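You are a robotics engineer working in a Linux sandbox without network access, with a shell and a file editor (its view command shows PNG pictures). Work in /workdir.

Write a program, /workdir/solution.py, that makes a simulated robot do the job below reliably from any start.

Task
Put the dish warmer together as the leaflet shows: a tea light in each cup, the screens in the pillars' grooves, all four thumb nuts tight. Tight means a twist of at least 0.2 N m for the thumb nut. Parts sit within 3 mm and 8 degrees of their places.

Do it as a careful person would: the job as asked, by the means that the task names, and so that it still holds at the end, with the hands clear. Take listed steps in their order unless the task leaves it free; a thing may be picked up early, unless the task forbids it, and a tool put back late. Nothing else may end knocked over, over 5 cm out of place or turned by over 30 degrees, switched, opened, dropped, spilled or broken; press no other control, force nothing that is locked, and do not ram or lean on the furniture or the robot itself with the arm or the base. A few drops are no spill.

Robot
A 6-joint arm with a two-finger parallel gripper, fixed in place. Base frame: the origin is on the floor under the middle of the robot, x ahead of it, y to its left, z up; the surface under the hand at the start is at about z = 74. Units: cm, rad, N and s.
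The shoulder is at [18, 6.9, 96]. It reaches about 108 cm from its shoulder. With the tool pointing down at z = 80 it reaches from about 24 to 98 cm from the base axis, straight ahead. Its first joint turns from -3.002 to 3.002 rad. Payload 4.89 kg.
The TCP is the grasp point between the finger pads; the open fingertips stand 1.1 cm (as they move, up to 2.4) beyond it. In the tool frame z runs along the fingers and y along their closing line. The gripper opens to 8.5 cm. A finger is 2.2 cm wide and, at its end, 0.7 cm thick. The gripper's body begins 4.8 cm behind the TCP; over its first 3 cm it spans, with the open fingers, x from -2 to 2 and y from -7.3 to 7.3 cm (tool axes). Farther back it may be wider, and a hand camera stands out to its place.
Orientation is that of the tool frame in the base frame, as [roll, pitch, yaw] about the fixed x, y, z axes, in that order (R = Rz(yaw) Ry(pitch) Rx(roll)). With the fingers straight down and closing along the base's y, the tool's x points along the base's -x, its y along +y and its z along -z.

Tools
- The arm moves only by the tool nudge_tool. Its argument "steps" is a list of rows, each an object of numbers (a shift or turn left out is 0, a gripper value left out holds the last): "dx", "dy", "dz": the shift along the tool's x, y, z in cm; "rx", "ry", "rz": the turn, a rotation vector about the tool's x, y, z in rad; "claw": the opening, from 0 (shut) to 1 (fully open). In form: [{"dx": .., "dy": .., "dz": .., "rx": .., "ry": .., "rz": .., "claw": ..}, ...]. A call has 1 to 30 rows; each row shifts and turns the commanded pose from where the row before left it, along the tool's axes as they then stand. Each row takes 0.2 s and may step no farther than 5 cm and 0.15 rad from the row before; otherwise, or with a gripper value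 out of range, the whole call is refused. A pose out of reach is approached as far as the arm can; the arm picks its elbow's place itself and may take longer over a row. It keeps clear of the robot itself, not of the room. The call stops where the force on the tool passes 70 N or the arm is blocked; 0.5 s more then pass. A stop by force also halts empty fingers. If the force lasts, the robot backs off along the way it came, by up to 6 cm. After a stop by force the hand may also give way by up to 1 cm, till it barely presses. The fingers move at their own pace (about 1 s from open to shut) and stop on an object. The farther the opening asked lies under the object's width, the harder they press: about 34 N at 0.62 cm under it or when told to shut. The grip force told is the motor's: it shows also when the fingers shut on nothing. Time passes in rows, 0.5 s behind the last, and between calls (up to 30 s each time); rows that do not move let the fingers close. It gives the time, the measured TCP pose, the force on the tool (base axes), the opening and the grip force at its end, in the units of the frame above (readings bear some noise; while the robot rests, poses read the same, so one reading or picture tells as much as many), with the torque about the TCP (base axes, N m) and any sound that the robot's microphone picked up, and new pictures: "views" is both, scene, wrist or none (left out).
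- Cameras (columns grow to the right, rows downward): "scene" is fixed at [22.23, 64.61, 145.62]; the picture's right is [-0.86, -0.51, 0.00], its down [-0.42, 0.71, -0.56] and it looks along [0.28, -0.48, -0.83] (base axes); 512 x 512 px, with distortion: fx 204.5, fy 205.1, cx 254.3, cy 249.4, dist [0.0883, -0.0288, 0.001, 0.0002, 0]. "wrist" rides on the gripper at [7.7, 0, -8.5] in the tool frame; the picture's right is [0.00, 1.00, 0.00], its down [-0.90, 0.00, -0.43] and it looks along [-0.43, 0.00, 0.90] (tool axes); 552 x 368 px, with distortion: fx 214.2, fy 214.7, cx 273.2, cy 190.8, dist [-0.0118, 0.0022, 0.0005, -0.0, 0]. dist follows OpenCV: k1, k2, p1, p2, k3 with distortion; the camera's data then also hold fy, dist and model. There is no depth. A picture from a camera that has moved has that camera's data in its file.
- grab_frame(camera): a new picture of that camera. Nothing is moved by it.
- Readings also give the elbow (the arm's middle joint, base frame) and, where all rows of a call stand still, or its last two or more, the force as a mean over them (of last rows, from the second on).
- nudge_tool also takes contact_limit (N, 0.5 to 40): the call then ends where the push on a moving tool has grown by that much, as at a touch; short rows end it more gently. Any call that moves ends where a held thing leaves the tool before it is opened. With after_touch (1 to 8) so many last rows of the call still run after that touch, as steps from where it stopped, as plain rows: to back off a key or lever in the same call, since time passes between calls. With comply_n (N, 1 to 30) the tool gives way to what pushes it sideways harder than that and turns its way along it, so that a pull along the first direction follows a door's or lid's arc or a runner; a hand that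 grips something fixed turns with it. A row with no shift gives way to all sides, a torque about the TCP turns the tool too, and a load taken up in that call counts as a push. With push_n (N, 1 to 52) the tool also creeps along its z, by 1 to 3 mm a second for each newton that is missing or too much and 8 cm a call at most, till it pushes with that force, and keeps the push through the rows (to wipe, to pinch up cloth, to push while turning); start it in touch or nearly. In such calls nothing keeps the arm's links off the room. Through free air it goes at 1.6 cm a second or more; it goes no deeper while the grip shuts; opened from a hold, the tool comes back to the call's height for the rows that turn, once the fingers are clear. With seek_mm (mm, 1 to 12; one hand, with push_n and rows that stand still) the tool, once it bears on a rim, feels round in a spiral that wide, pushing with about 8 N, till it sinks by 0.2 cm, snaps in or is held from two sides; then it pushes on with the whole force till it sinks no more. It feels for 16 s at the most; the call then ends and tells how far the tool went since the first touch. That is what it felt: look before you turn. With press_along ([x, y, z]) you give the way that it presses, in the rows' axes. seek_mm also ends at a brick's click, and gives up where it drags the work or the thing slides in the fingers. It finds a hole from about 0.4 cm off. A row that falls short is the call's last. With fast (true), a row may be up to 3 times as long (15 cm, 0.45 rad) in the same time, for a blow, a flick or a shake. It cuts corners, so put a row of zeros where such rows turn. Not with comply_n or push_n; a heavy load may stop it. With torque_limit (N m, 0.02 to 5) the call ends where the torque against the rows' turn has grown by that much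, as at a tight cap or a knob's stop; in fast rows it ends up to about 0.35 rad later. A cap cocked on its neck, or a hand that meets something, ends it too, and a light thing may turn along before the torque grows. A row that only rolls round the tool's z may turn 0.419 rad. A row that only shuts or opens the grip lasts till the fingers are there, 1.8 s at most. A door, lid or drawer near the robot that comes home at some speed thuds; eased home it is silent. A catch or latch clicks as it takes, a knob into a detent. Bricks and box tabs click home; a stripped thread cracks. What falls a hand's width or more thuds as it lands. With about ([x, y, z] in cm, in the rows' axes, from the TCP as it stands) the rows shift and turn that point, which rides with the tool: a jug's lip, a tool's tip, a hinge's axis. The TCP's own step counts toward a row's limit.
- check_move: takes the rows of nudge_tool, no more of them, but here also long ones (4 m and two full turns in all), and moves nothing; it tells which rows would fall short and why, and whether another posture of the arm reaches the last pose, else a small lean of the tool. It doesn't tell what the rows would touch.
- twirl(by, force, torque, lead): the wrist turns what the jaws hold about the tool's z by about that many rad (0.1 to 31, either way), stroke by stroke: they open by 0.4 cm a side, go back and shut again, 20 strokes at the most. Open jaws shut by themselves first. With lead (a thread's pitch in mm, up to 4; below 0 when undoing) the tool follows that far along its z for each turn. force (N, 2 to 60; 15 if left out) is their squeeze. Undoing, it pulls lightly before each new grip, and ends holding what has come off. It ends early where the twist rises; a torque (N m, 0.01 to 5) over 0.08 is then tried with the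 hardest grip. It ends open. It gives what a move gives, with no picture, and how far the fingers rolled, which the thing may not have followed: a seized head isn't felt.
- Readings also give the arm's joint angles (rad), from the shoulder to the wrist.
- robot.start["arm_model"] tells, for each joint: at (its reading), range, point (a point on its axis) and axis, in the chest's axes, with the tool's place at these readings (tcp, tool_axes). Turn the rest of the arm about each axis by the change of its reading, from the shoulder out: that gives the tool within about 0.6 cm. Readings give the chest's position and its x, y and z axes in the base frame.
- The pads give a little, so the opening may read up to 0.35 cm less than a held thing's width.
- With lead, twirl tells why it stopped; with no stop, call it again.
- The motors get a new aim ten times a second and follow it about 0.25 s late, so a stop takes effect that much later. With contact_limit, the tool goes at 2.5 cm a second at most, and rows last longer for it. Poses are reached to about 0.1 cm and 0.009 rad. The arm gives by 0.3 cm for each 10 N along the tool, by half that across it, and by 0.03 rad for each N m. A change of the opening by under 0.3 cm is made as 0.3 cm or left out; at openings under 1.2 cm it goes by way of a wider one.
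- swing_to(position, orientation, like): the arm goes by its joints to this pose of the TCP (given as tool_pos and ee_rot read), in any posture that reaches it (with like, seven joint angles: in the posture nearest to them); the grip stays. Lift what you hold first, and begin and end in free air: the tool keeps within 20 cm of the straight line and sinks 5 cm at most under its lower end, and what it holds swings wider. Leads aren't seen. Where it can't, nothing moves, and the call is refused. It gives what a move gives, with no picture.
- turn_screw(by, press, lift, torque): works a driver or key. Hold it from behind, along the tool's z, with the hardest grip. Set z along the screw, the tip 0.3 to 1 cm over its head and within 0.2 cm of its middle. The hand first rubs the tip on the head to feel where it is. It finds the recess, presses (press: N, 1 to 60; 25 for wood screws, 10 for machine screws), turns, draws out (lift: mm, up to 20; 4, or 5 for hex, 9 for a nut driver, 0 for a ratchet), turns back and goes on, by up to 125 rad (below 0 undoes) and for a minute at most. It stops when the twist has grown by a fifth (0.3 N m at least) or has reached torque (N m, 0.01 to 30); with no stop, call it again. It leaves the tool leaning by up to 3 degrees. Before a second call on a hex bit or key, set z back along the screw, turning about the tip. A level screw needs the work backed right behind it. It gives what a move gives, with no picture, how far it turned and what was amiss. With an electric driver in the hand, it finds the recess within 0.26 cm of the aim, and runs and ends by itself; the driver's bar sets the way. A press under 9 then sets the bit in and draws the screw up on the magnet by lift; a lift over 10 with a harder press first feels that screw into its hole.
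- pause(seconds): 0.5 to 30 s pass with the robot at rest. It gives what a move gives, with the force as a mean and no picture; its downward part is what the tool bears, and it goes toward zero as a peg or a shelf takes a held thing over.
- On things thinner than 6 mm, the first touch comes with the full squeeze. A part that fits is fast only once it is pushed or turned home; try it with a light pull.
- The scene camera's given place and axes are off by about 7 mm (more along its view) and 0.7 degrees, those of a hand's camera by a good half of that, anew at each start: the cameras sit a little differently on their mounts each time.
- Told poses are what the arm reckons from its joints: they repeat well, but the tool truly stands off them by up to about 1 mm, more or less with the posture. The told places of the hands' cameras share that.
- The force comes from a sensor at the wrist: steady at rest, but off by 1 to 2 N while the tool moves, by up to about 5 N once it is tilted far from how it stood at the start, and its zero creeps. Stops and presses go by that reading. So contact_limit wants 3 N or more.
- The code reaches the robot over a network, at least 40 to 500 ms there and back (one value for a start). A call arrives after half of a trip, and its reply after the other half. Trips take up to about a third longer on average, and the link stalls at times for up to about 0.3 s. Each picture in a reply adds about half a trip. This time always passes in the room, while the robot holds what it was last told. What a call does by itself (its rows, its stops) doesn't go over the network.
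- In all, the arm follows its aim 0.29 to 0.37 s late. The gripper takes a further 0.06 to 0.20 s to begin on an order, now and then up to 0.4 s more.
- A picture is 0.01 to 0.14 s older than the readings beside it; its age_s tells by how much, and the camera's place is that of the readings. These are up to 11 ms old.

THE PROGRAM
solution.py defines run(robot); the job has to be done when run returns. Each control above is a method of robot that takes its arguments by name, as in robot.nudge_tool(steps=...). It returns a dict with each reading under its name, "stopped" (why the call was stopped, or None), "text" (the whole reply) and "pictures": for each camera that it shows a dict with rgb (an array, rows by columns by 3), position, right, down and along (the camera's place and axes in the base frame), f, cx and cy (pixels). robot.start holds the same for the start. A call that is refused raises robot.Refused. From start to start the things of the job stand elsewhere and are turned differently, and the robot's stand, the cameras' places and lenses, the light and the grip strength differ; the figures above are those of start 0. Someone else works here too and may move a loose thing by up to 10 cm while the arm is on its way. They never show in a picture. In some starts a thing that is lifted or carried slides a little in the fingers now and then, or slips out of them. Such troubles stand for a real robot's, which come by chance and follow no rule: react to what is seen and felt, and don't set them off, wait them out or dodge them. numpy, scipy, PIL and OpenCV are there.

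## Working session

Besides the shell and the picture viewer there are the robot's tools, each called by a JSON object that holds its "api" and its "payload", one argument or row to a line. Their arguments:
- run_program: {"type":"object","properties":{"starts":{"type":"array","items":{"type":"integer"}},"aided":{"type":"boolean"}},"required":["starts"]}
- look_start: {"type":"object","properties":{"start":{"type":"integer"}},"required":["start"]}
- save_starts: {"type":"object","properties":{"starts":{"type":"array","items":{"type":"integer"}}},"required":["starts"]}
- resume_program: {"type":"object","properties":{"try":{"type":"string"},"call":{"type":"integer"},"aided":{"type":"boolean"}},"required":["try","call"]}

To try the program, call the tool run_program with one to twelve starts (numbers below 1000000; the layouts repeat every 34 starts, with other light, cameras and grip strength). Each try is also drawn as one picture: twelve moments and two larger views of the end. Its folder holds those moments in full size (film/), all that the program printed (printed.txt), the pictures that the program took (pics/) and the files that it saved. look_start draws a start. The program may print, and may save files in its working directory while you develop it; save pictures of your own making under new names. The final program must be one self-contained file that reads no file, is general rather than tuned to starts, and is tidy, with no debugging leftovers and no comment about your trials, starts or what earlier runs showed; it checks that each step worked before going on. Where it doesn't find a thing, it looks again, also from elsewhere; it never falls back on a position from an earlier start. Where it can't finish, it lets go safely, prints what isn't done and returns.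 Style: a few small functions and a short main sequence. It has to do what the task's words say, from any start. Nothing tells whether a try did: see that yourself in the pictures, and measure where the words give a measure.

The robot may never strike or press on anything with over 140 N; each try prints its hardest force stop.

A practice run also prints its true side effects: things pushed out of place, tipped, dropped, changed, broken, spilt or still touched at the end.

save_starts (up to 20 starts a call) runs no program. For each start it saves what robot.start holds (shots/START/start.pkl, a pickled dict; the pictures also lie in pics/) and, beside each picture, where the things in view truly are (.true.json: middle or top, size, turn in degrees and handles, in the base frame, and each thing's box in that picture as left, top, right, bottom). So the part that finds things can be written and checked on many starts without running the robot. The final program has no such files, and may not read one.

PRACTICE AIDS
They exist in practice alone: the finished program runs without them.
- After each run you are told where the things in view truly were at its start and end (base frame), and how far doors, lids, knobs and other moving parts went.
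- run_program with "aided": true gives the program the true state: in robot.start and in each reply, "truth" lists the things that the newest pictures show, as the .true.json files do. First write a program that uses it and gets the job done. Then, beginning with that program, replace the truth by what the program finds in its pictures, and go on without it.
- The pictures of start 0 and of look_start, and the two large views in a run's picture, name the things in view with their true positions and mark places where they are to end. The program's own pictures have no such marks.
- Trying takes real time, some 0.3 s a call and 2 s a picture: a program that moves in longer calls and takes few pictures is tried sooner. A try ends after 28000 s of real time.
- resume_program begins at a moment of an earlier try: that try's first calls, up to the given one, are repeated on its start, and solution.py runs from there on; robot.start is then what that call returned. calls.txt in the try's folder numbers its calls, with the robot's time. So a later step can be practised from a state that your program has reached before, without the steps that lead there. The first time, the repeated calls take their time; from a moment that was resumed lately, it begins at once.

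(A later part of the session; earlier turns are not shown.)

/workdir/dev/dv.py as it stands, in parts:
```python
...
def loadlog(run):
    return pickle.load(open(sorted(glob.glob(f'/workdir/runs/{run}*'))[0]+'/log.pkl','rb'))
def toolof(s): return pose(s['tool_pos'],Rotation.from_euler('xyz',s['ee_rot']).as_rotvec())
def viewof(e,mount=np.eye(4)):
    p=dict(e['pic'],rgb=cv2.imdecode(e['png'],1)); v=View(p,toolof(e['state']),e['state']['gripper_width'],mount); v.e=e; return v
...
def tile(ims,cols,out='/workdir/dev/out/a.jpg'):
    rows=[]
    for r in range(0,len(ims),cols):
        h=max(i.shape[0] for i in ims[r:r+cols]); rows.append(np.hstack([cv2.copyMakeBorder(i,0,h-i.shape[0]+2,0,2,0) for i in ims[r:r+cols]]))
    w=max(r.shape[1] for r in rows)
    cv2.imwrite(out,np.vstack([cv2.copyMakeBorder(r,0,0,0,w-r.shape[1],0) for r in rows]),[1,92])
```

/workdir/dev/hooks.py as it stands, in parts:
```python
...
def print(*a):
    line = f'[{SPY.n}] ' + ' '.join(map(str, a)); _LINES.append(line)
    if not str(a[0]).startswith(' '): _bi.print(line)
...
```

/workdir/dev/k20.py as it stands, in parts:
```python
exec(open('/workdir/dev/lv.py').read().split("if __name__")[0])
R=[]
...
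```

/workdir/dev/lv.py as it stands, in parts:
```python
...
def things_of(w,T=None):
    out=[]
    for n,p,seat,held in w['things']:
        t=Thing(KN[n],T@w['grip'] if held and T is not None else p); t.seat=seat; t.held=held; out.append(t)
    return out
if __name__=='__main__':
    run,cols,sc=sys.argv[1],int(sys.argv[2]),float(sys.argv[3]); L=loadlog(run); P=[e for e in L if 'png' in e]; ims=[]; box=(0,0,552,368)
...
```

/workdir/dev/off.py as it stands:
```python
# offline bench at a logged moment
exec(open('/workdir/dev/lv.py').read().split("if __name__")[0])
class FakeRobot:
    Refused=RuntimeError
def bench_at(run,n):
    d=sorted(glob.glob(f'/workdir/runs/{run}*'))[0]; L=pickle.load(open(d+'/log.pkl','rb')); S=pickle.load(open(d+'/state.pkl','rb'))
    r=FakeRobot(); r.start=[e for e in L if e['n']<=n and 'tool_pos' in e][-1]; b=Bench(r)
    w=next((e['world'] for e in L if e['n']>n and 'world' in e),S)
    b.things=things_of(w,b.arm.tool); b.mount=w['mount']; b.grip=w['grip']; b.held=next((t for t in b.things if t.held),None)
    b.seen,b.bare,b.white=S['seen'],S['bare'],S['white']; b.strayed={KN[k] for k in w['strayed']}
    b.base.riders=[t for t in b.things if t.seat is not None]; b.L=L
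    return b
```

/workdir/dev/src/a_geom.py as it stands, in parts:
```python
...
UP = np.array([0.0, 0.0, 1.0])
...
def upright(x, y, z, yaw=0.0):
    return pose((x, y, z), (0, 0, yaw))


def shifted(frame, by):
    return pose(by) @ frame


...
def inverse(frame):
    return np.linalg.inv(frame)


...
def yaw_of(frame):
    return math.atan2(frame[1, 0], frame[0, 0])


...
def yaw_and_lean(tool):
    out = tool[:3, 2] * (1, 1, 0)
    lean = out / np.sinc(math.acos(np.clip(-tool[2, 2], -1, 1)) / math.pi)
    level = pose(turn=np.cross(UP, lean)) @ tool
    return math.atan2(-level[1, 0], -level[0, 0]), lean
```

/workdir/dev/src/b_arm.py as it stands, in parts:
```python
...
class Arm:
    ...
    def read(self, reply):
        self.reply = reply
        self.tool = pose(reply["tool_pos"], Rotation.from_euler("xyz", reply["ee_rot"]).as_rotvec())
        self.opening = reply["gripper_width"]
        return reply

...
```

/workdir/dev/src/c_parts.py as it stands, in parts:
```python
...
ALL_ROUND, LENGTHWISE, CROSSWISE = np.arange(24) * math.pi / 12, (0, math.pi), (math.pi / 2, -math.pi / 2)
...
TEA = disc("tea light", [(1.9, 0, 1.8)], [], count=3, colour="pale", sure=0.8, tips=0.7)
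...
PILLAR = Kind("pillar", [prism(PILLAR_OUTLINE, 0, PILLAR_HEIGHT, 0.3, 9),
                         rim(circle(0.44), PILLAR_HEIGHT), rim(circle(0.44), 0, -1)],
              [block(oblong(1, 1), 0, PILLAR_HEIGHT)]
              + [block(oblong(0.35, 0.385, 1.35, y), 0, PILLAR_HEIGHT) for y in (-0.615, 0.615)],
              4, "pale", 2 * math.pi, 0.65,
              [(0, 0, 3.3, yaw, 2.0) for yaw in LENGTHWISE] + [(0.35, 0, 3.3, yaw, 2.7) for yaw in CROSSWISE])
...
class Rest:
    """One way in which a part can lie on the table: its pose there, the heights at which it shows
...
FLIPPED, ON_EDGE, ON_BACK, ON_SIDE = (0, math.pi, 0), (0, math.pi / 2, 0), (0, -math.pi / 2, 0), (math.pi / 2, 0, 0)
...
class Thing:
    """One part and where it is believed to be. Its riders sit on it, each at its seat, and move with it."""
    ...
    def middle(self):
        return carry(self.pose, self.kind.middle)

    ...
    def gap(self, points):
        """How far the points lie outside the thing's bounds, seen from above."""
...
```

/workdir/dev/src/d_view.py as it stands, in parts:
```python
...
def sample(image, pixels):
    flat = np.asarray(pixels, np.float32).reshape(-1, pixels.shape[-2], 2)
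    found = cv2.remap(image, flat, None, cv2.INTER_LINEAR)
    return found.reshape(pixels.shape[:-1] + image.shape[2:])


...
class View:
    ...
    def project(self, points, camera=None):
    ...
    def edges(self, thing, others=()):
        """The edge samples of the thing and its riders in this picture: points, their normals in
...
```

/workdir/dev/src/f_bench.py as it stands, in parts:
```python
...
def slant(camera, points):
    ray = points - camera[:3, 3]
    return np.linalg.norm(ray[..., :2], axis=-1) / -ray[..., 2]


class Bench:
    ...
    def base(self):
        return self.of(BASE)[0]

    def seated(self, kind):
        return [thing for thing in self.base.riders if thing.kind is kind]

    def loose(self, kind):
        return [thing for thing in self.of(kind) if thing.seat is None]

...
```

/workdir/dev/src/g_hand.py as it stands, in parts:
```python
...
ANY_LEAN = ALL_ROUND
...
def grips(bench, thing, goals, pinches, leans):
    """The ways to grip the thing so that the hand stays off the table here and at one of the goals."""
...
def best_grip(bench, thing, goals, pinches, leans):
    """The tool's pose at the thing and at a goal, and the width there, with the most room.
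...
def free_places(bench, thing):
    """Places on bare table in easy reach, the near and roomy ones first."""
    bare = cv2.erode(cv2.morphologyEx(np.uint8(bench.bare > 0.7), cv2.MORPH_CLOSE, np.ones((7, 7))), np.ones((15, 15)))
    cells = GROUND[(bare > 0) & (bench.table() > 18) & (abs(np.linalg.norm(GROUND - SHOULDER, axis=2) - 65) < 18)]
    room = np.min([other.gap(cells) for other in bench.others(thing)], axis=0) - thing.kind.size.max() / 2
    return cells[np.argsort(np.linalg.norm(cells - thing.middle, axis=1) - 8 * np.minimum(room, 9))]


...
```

View /workdir/dev/out/a.jpg

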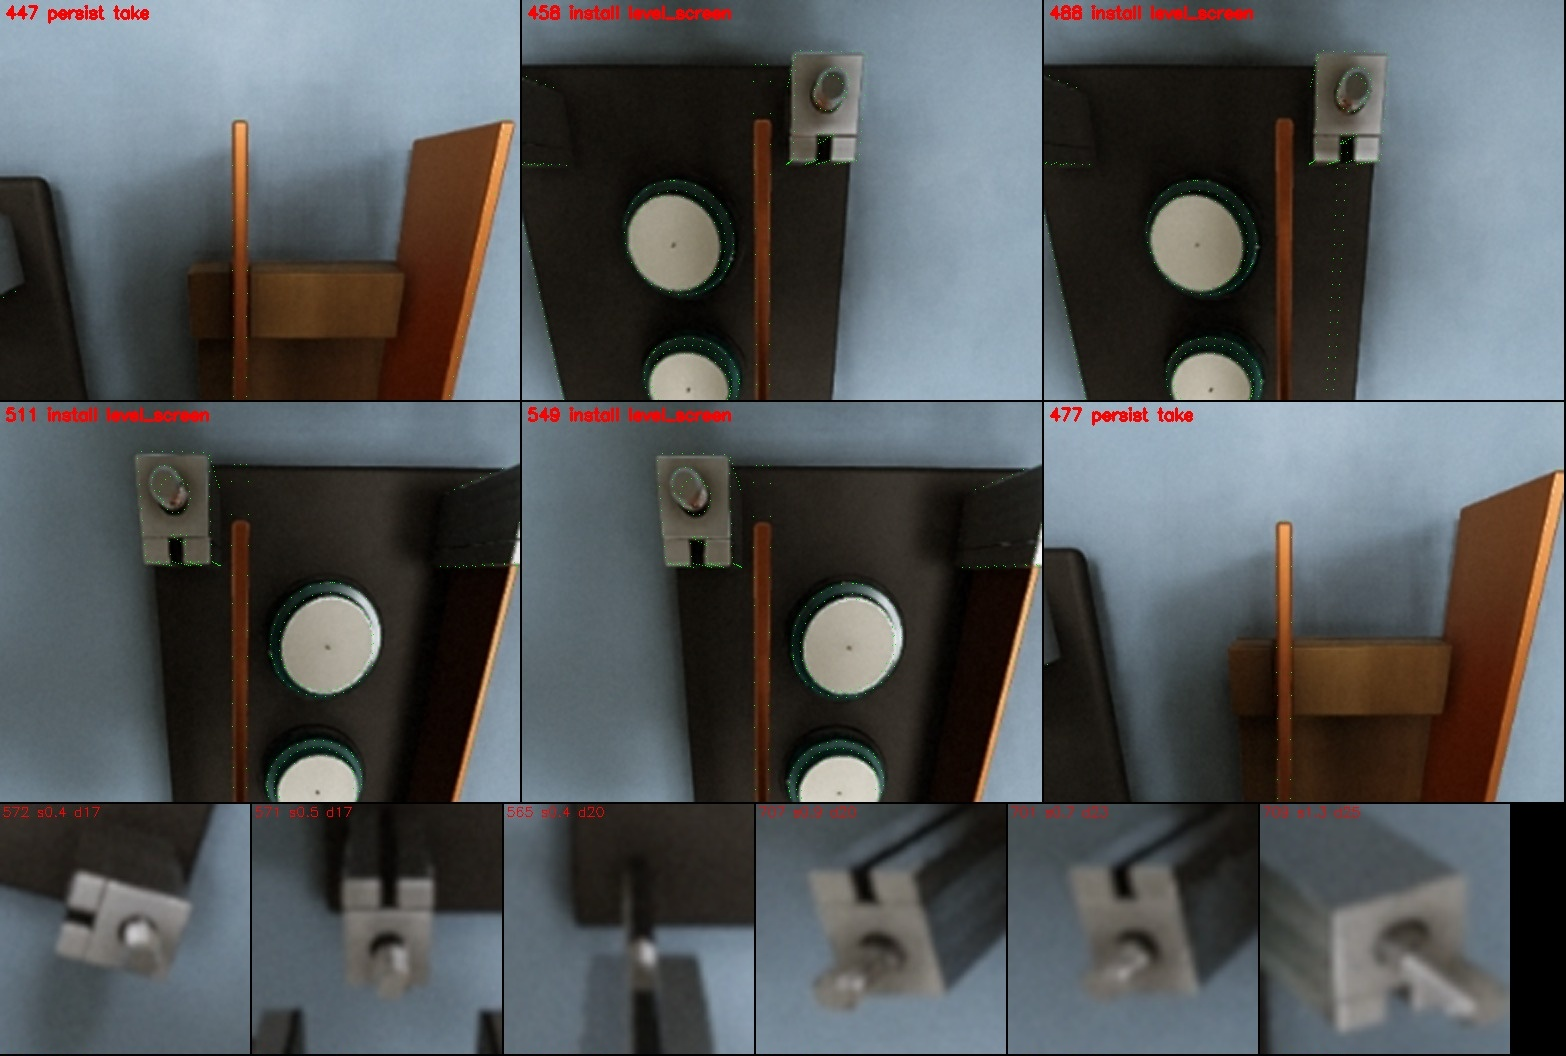

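```bash
cd /workdir; python dev/lv.py 025_start8 3 0.93 709-733; python - <<'EOF'
exec(open('/workdir/dev/off.py').read())
b=bench_at('025_start8',712); B=inverse(b.base.pose)
for t in b.seated(PILLAR): print(t.seat[:3,3],round(yaw_of(t.seat),3))
for e in b.L:
    if 709<=e['n']<=730: T=B@toolof(e); print(e['n'],e['stack'][-2:],T[:3,3].round(2),round(yaw_and_lean(T)[0],3),yaw_and_lean(T)[1][:2].round(2),(B[:3,:3]@e['contact_force']).round(1),(B[:3,:3]@e['ft_torque']).round(2))
EOF
```

```text
[11.609  5.549  1.2  ] -3.126
[11.598 -5.434  1.2  ] 3.133
[-11.664   5.595   1.2  ] 0.006
[-11.492  -5.544   1.2  ] 0.003
709 ['install', 'take'] [-20.19  -8.37  13.24] -0.386 [ 0. -0.] [ 0.2 -0.   0.5] [ 0.    0.02 -0.04]
710 ['install', 'take'] [-20.27  -8.63  13.27] -0.406 [ 0. -0.] [-0.1 -0.4  0.4] [ 0.04 -0.02 -0.04]
711 ['install', 'take'] [-20.28  -8.59   6.25] -0.406 [ 0. -0.] [-0.3 -0.2  0.6] [-0.   -0.08 -0.04]
712 ['install', 'take'] [-20.28  -8.59   6.25] -0.406 [ 0. -0.] [-0.7 -0.2  0.1] [ 0.01 -0.1  -0.03]
713 ['bring', 'bring'] [-20.29  -8.57   9.27] -0.406 [ 0. -0.] [-0.3 -0.3 -0.6] [ 0.03 -0.03 -0.06]
714 ['bring', 'bring'] [-20.28  -8.6   16.63] -0.406 [ 0. -0.] [-0.4  0.5 -1.5] [-0.08 -0.09 -0.06]
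715 ['bring', 'bring'] [-2.98 -0.01 20.61] 3.14 [0. 0.] [ 0.2 -0.1 -0.9] [ 0.   -0.01 -0.05]
716 ['bring', 'bring'] [ 2.03  5.52 15.51] 3.14 [0. 0.] [-0.6 -0.1 -0.3] [-0.   -0.11 -0.04]
717 ['bring', 'bring'] [ 2.02  5.5  15.51] 3.14 [0. 0.] [-0.5 -0.4  0.2] [ 0.03 -0.11 -0.04]
718 ['bring', 'bring'] [ 2.01  5.51 15.6 ] 3.094 [-0. -0.] [-0.2 -0.3 -0.7] [ 0.03 -0.07 -0.05]
719 ['bring', 'bring'] [ 2.01  5.51 15.56] 3.134 [-0. -0.] [-0.9 -0.1 -0.5] [-0.01 -0.17 -0.05]
720 ['lower', 'lower'] [ 2.01  4.93 14.91] 3.135 [-0. -0.] [-0.  -0.5  0.4] [ 0.06 -0.03 -0.04]
721 ['lower', 'lower'] [ 1.96  4.94 12.97] 3.134 [-0. -0.] [-0.6  0.1  0.2] [-0.03  0.01 -0.06]
722 ['put_screen', 'level_screen'] [ 2.    4.94 14.02] 3.134 [ 0. -0.] [-0.2 -0.1 -0.6] [-0.   -0.05 -0.07]
723 ['put_screen', 'level_screen'] [ 2.03  3.66 13.99] 3.134 [-0. -0.] [-0.5  0.4 -0.2] [-0.06 -0.1  -0.06]
724 ['put_screen', 'aim_at'] [ 2.03  5.54 13.58] 3.135 [ 0. -0.] [-0.1 -0.2 -0.2] [-0.06 -0.14 -0.01]
725 ['lower', 'lower'] [ 2.02  5.53 13.58] 3.135 [ 0. -0.] [ 0.1  0.2 -0.5] [-0.1  -0.14 -0.04]
726 ['lower', 'lower'] [ 2.    5.57 12.27] 3.134 [0.01 0.  ] [-1.4  0.4  2.5] [-0.04 -0.22 -0.05]
727 ['lower', 'lower'] [ 2.02  5.61 14.78] 3.135 [0. 0.] [-0.6 -0.  -0.9] [-0.02 -0.12 -0.05]
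728 ['lower', 'lower'] [ 2.    5.01 14.77] 3.136 [0. 0.] [-0.2  0.2 -0.3] [-0.04 -0.05 -0.05]
729 ['lower', 'lower'] [ 1.91  5.04 12.09] 3.134 [ 0. -0.] [-2.  -0.5  2.2] [ 0.04 -0.25 -0.05]
730 ['free_hand', 'free_hand'] [ 2.05  4.96 16.6 ] 3.134 [0. 0.] [ 0.1 -0.5 -1. ] [ 0.05 -0.02 -0.06]
```

View /workdir/dev/out/a.jpg

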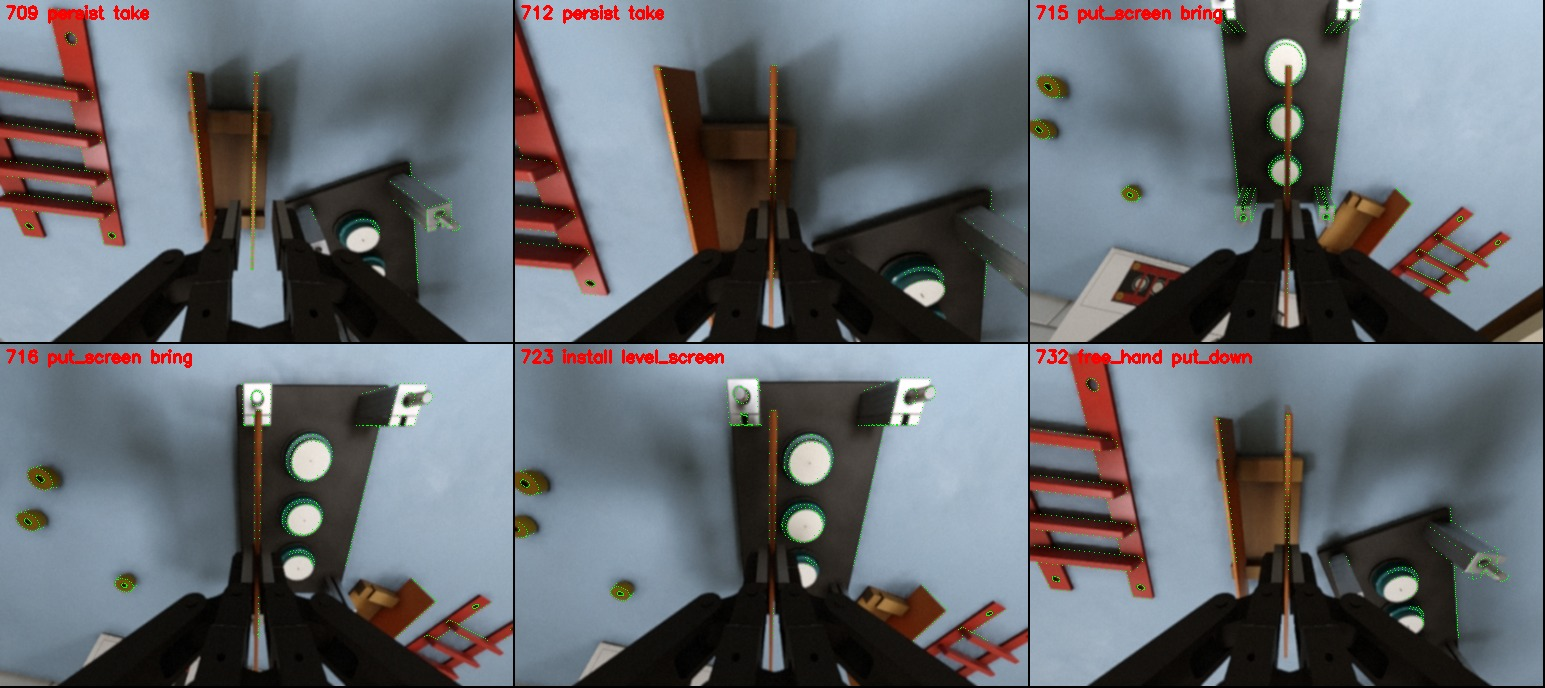

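```bash
cd /workdir; grep -vE "^\[[0-9]+\]  " runs/025_start8/lines.txt | awk -F'[][]' '$2<540' | sed -E "s/\['persist.*tool/tool/; s/ on base \[[^]]*\]//" | cut -c1-150; echo; grep -vE "^\[[0-9]+\]  " runs/025_start9/lines.txt | awk -F'[][]' '$2<262' | sed -E "s/\['persist.*tool/tool/; s/ on base \[[^]]*\]//" | cut -c1-150
python dev/k18.py pil 025_start8 91.3,43.2 572-573 025_start8 7.8,-30.2 581-584 025_start8 95.9,-31.1 608-608 025_start9 35.3,-16.8 261-272 025_start9 73.7,-70.1 316-316 025_start9 33,-18.4 285-285 | cut -c1-160
```

```text
[74] Trouble: the held thing left the tool (test).
[78] DROP tea light tool [ 27.4 -36.4  87.2] from [ 27.4 -36.5] [([24.0, -39.1, 74.9], 180), ([31.6, -55.0, 74.9], 0)]
[103] Trouble: the fingers shut to 3.4 cm on the tea light.
[107] fetch tea light [ 24.1 -38.9  74.9] up [-0.  0. -1.]
[116] put down tea light [ 24.6 -38.4  75.9] tilt 90 [([22.5, -41.1, 74.9], 0)]
[117] fetch tea light [ 22.5 -41.   74.9] up [-0.  0. -1.]
[126] put down tea light [ 22.6 -40.4  75.9] tilt 90 [([22.2, -39.9, 75.9], 90)]
[127] fetch tea light [ 22.2 -40.   75.9] up [-1.  0.  0.]
[128] fetch tea light [ 22.2 -39.9  75.9] up [ 1.  0. -0.]
[136] put down tea light [ 22.  -40.   74.9] tilt 0 [([21.8, -40.0, 74.9], 0)]
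[144] Trouble: the held thing left the tool (test).
[148] DROP tea light tool [ 21.7 -39.9  87.3] from [ 21.7 -40. ] [([20.4, -41.6, 74.9], 180), ([68.7, -37.7, 74.9], 0)]
[153] fetch tea light [ 20.5 -41.5  74.9] up [-0.  0. -1.]
[162] put down tea light [ 19.4 -41.6  75.9] tilt 90 [([19.5, -41.9, 75.9], 90)]
[163] fetch tea light [ 19.4 -42.   74.9] up [-0.  0. -1.]
[164] fetch tea light [ 19.5 -41.9  75.9] up [ 1.  0. -0.]
[174] put down tea light [ 19.  -42.   74.9] tilt 0 [([18.8, -41.7, 74.9], 0)]
[175] fetch tea light [ 18.8 -41.7  74.9] up [-0.  0. -1.]
[190] fetch tea light [ 68.7 -37.7  74.9] up [-0.  0. -1.]
[201] put down tea light [ 54.  -36.1  75.9] tilt 90 [([53.9, -36.1, 75.9], 90)]
[202] fetch tea light [ 53.9 -36.1  75.9] up [-1.  0.  0.]
[203] fetch tea light [ 53.9 -36.2  75.9] up [ 1.  0. -0.]
[204] fetch tea light [ 53.9 -36.1  75.9] up [-1.  0.  0.]
[205] fetch tea light [ 53.9 -36.1  75.9] up [ 1.  0. -0.]
[213] put down tea light [ 54.  -37.   74.9] tilt 0 [([53.9, -36.9, 74.9], 0)]
[214] fetch tea light [ 53.9 -36.9  74.9] up [-0.  0. -1.]
[223] put down tea light [ 54.  -36.1  75.9] tilt 90 [([54.0, -36.0, 75.9], 90)]
[224] fetch tea light [ 53.9 -36.   75.9] up [-1.  0.  0.]
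[225] fetch tea light [ 54.  -36.1  75.9] up [ 1.  0. -0.]
[233] put down tea light [ 54.  -37.   74.9] tilt 0 [([54.0, -37.0, 74.9], 0)]
[234] fetch tea light [ 54.  -37.   74.9] up [-0.  0. -1.]
[242] put down tea light [ 54.  -36.1  75.9] tilt 90 [([54.1, -36.1, 75.9], 90)]
[243] fetch tea light [ 54.1 -36.2  75.9] up [-1.  0.  0.]
[244] Trouble: the tea light cannot be gripped.
[248] fetch tea light [ 54.1 -36.2  75.9] up [ 1.  0. -0.]
[257] put down tea light [ 54.  -37.   74.9] tilt 0 [([54.1, -37.1, 74.9], 0)]
[258] fetch tea light [ 54.1 -37.2  74.9] up [-0.  0. -1.]
[266] put down tea light [ 54.  -36.1  75.9] tilt 90 [([54.1, -36.1, 75.9], 90)]
[268] fetch tea light [ 54.2 -36.1  75.9] up [-1.  0.  0.]
[277] put down tea light [ 54.  -37.   74.9] tilt 0 [([54.1, -37.0, 74.9], 0)]
[278] fetch tea light [ 54.1 -37.1  74.9] up [-0.  0. -1.]
[286] put down tea light [ 54.  -36.1  75.9] tilt 90 [([54.2, -36.1, 75.9], 90)]
[287] fetch tea light [ 54.1 -36.1  75.9] up [-1.  0.  0.]
[288] fetch tea light [ 54.2 -36.1  75.9] up [ 1.  0. -0.]
[296] put down tea light [ 54.  -37.   74.9] tilt 0 [([54.1, -37.0, 74.9], 0)]
[297] fetch tea light [ 54.1 -37.   74.9] up [-0.  0. -1.]
[305] put down tea light [ 54.  -36.1  75.9] tilt 90 [([54.1, -36.1, 75.9], 90)]
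[306] fetch tea light [ 54.1 -36.1  75.9] up [-1.  0.  0.]
[307] fetch tea light [ 54.1 -36.2  75.9] up [ 1.  0. -0.]
[315] put down tea light [ 54.  -37.   74.9] tilt 0 [([53.9, -36.9, 74.9], 0)]
[323] Trouble: the held thing left the tool (test).
[327] DROP tea light tool [ 53.8 -37.   88.7] from [ 53.9 -37. ] [([59.3, -19.5, 76.6], 0), ([65.6, -22.0, 76.6], 0)]
[329] fetch tea light [ 72.2 -57.   75.9] up [ 1.  0. -0.]
[336] fetch tea light [ 56.1 -56.8  74.9] up [-0.  0. -1.]
[345] put down tea light [ 57.4 -59.6  75.9] tilt 90 [([58.4, -60.7, 75.9], 90)]
[346] fetch tea light [ 58.3 -60.6  75.9] up [ 1.  0. -0.]
[354] put down tea light [ 58.  -59.   74.9] tilt 0 [([58.0, -59.0, 74.9], 0)]
[355] fetch tea light [ 58.  -59.   74.9] up [-0.  0. -1.]
[379] Trouble: the held thing left the tool (test).
[383] DROP grooved pillar tool [ 41.1 -37.7  91.3] from [ 40.8 -37.6] [([36.2, -32.2, 75.3], 90), ([47.1, -62.7, 77.1], 0)]
[425] Trouble: the held thing left the tool (test).
[429] DROP grooved pillar tool [ 75.8 -42.9  90.6] from [ 75.7 -43.2] [([62.7, -53.1, 75.0], 90), ([67.2, -68.2, 77.1], 0)]
[431] fetch pillar [46.7  8.6 75. ] up [0. 1. 0.]
[433] Trouble: the pillar is not where it was seen.
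[442] fetch pillar [ 62.7 -53.   75. ] up [0. 1. 0.]
[470] fetch pillar [ 36.3 -32.3  75.4] up [-1.  0.  0.]
[479] put down pillar [ 35.7 -32.   77.1] tilt 180 [([35.9, -32.1, 77.1], 180)]
[505] fetch pillar [ 67.2 -68.2  77.1] up [0. 0. 1.]
[516] put down pillar [ 52.  -65.3  77.1] tilt 0 [([52.1, -65.4, 77.1], 0)]

[52] fetch cup [ 87.2 -44.1  74.8] up [0. 0. 1.]
[63] put down cup [ 63.  -19.   74.8] tilt 0 [([63.1, -18.9, 74.8], 0)]
[69] Trouble: stopped in row 2: the held thing left the tool; the commanded pose is now the measured one.
[73] DROP candle cup ['install', 'put_cup', 'bring', 'bring'] tool [ 63.  -18.8  79.8] from [ 63.  -18.9] [([63.1, -19.0, 74.8], 0), ([72.0, -36.8, 76
[114] Trouble: the held thing left the tool (test).
[118] DROP tea light tool [ 38.7 -47.6  85.8] from [ 38.7 -47.6] [([39.8, -53.5, 74.9], 180), ([59.2, -56.3, 74.9], 0)]
[135] fetch tea light [ 39.6 -53.4  74.9] up [-0.  0. -1.]
[144] put down tea light [ 34.4 -52.6  75.9] tilt 90 [([34.5, -52.8, 75.9], 90)]
[145] fetch tea light [ 34.3 -52.7  75.9] up [ 1.  0. -0.]
[147] fetch tea light [ 34.4 -52.8  75.9] up [-1.  0.  0.]
[155] put down tea light [ 34.  -53.   74.9] tilt 0 [([34.1, -53.2, 74.9], 0)]
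[178] Trouble: the held thing left the tool (test).
[182] DROP grooved pillar tool [ 55.4 -37.6  91. ] from [ 55.2 -37.8] [([49.6, -56.8, 75.0], 90), ([76.0, -50.9, 77.1], 0)]
[208] Trouble: the held thing left the tool (test).
[212] DROP grooved pillar tool [ 71.9 -56.7  89.3] from [ 71.9 -56.7] [([76.4, -53.7, 75.0], 90), ([62.9, -69.4, 77.1], 0)]
[236] fetch pillar [ 49.4 -56.8  75. ] up [0. 1. 0.]
[247] put down pillar [ 45.8 -45.8  77.1] tilt 180 [([45.9, -45.8, 77.1], 0)]
[255] Trouble: the held thing left the tool (test).
[259] DROP grooved pillar tool [ 45.5 -45.6  87.8] from [ 45.5 -45.5] [([49.0, -38.7, 75.0], 90), ([76.4, -53.7, 75.0], 90)]
[261] fetch pillar [ 35.3 -16.8  75. ] up [0. 1. 0.]
581 d53 s0.9 0: -23 s0.18 l0.46 t0.5 | 1: -14 s0.29 l0.73 t0.6 | 2: -24 s0.24 l0.73 t0.6 | 3: 2 s0.52 l0.71 t0.6
263 d19 s0.4 0: -30 s0.19 l0.36 t0.3 | 1: -12 s0.33 l0.38 t0.4 | 2: -26 s0.26 l0.38 t0.4 | 3: -25 s0.17 l0.37 t0.4
268 d19 s0.4 0: -24 s0.24 l0.34 t0.3 | 1: -2 s0.46 l0.36 t0.4 | 2: -25 s0.22 l0.36 t0.4 | 3: -9 s0.31 l0.33 t0.3
269 d27 s0.1 
272 d20 s0.5 1: -5 s0.43 l0.38 t0.4 | 2: -25 s0.27 l0.38 t0.4 | 3: -5 s0.43 l0.35 t0.4
```

View /workdir/dev/out/a.jpg

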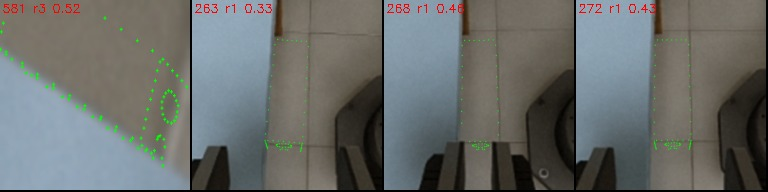

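```bash
cd /workdir; cat > dev/k21.py <<'EOF'
# wick measures on true poses
exec(open('/workdir/dev/lv.py').read().split("if __name__")[0])
ims=[]; R=[]
for run in sys.argv[1:]:
    P=[e for e in loadlog(run) if 'png' in e and 'world' in e]
    for i,e in enumerate(P[:-1]):
        w=P[i+1]['world']
        if np.allclose(w['mount'],np.eye(4)): continue
        trs=[x for x in e['truth'] if x['name']=='tea light' and x['centre'][2]<75.2 and x['tilt'] in (0,180)]
        if not trs: continue
        v=viewof(e,w['mount']); oth=[t for t in things_of(w,v.tool) if t.kind is not TEA]
        for x in trs:
            t=Thing(TEA,upright(*x['centre'][:2],74)); d=np.linalg.norm(t.middle-v.camera[:3,3])
            if d>30 or slant(v.camera,t.middle)>1.5 or v.edges(t,oth)[2]<.4 or sample(v.clear,v.project(t.middle+UP)[None])[0]<.9: continue
            g=np.array([(a,b,1.) for a in np.arange(-.4,.41,.05) for b in np.arange(-.4,.41,.05)])+t.middle
            G=cv2.GaussianBlur(v.light.mean(2),(0,0),.6)+1e-3; p=sample(G/cv2.morphologyEx(G,cv2.MORPH_CLOSE,np.ones((7,7))),v.project(g)).min()
            rgb=np.median(sample(v.picture['rgb'],v.project(g)),axis=0)
            r=int(2.6*214/d); px,py=v.project(t.middle+.9*UP).astype(int); c=cv2.resize(v.picture['rgb'][max(py-r,0):py+r,max(px-r,0):px+r,::-1],(128,128),interpolation=cv2.INTER_CUBIC)
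            cv2.putText(c,f"{run[9:]}:{e['n']} d{d:.0f} {p:.2f}",(2,10),0,0.36,(0,0,255),1)
            R.append((x['tilt'],d,p,rgb,c,run))
for fl in (0,180):
    for lo,hi in ((0,15),(15,22),(22,30)):
        r=[x[2] for x in R if x[0]==fl and lo<x[1]<=hi]
        if r: print(fl,lo,hi,len(r),np.percentile(r,[0,10,50,90,100]).round(2))
up=sorted([x for x in R if x[0]==0],key=lambda x:-x[2]); fl=sorted([x for x in R if x[0]==180],key=lambda x:x[2])
tile([x[4] for x in [x for x in up if x[1]>22][:12]+[x for x in up if 15<x[1]<=22][:12]+[x for x in up if x[1]<=15][:12]+fl[:24]],12)
EOF
python dev/k21.py 025_start8 025_start9 024_start8 024_start2 023_start2
```

```text
0 0 15 20 [0.24 0.25 0.4  0.5  0.55]
0 15 22 32 [0.18 0.38 0.65 0.81 0.88]
0 22 30 42 [0.16 0.38 0.61 0.91 0.94]
180 0 15 3 [0.9  0.91 0.91 0.96 0.97]
180 15 22 3 [0.95 0.95 0.97 0.98 0.98]
180 22 30 11 [0.95 0.95 0.97 0.99 0.99]
```

View /workdir/dev/out/a.jpg

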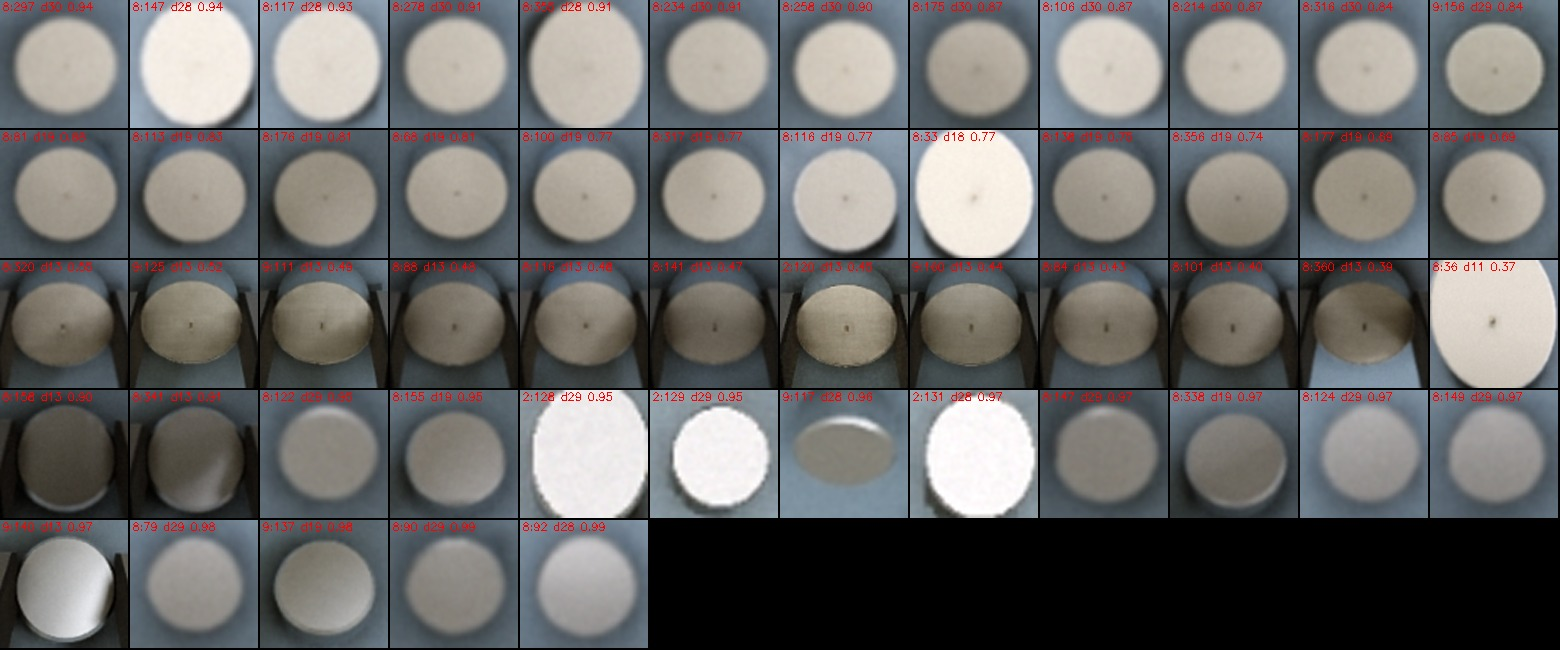

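```bash
cd /workdir; cat > dev/t3.py <<'EOF'
exec(open('/workdir/dev/off.py').read())
L=loadlog('025_start8')
for e in L:
    if 441<=e['n']<=446: print(e['n'],e['stack'][-4:],e.get('tool_pos'),[(t[0],t[1][:3,3].round(1).tolist(),t[1][2,:3].round(1).tolist()) for t in e.get('world',{}).get('things',[]) if math.dist(t[1][:2,3],(62.7,-53))<12])
b=bench_at('025_start8',442)
b2=bench_at('025_start8',637); t=min(b2.loose(PILLAR),key=lambda t:math.dist(t.middle[:2],(62.7,-53))); b.things=[x for x in b.things if not(x.kind is PILLAR and x.gap(t.middle)<1)]+[t]
place=free_places(b,t)[0]; print(place,t.middle)
for rests in ([np.eye(4),Rest(PILLAR,FLIPPED).pose],[shifted(t.pose,-t.middle*(1,1,0)-t.floor*UP)]):
    G=[upright(*place,y)@r for y in ALL_ROUND[::3] for r in rests]; print(len(list(grips(b,t,G,PILLAR.pinches,ANY_LEAN))),best_grip(b,t,G,PILLAR.pinches,ANY_LEAN) is not None)
EOF
python dev/t3.py
```

```text
441 ['persist', 'install', 'pick_out', 'survey'] [39.72, -17.54, 103.93] [('thumb nut', [60.8, -47.1, 74.0], [0.0, 0.0, 1.0]), ('tea light', [61.0, -50.5, 75.9], [-1.0, 0.0, 0.0]), ('pillar', [65.2, -51.2, 75.0], [0.0, 1.0, 0.0])]
442 ['persist', 'install', 'pick_out', 'survey'] [90.03, -0.06, 104.02] [('thumb nut', [60.8, -47.1, 74.0], [0.0, 0.0, 1.0]), ('tea light', [61.0, -50.5, 75.9], [-1.0, 0.0, 0.0]), ('pillar', [65.2, -51.2, 75.0], [0.0, 1.0, 0.0])]
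443 ['persist', 'install', 'pick_out', 'survey'] [55.73, -37.06, 103.96] [('thumb nut', [60.8, -47.1, 74.0], [0.0, 0.0, 1.0]), ('tea light', [61.0, -50.5, 75.9], [-1.0, 0.0, 0.0])]
444 ['persist', 'install', 'pick_out', 'survey'] [64.48, -60.32, 103.97] [('thumb nut', [60.8, -47.2, 74.0], [0.0, 0.0, 1.0]), ('tea light', [60.6, -51.7, 75.9], [-1.0, 0.0, 0.0])]
445 ['persist', 'install', 'pick_out', 'survey'] [39.69, -17.6, 103.97] [('thumb nut', [60.7, -47.1, 74.0], [0.0, 0.0, 1.0]), ('tea light', [60.5, -50.7, 75.9], [-1.0, 0.0, 0.0])]
446 ['persist', 'install', 'pick_out', 'survey'] [76.2, 23.27, 103.97] [('thumb nut', [60.7, -47.1, 74.0], [0.0, 0.0, 1.0]), ('tea light', [60.5, -50.7, 75.9], [-1.0, 0.0, 0.0])]
[ 54. -64.  74.] [ 62.72  -52.972  75.   ]
40 False
112 False
```

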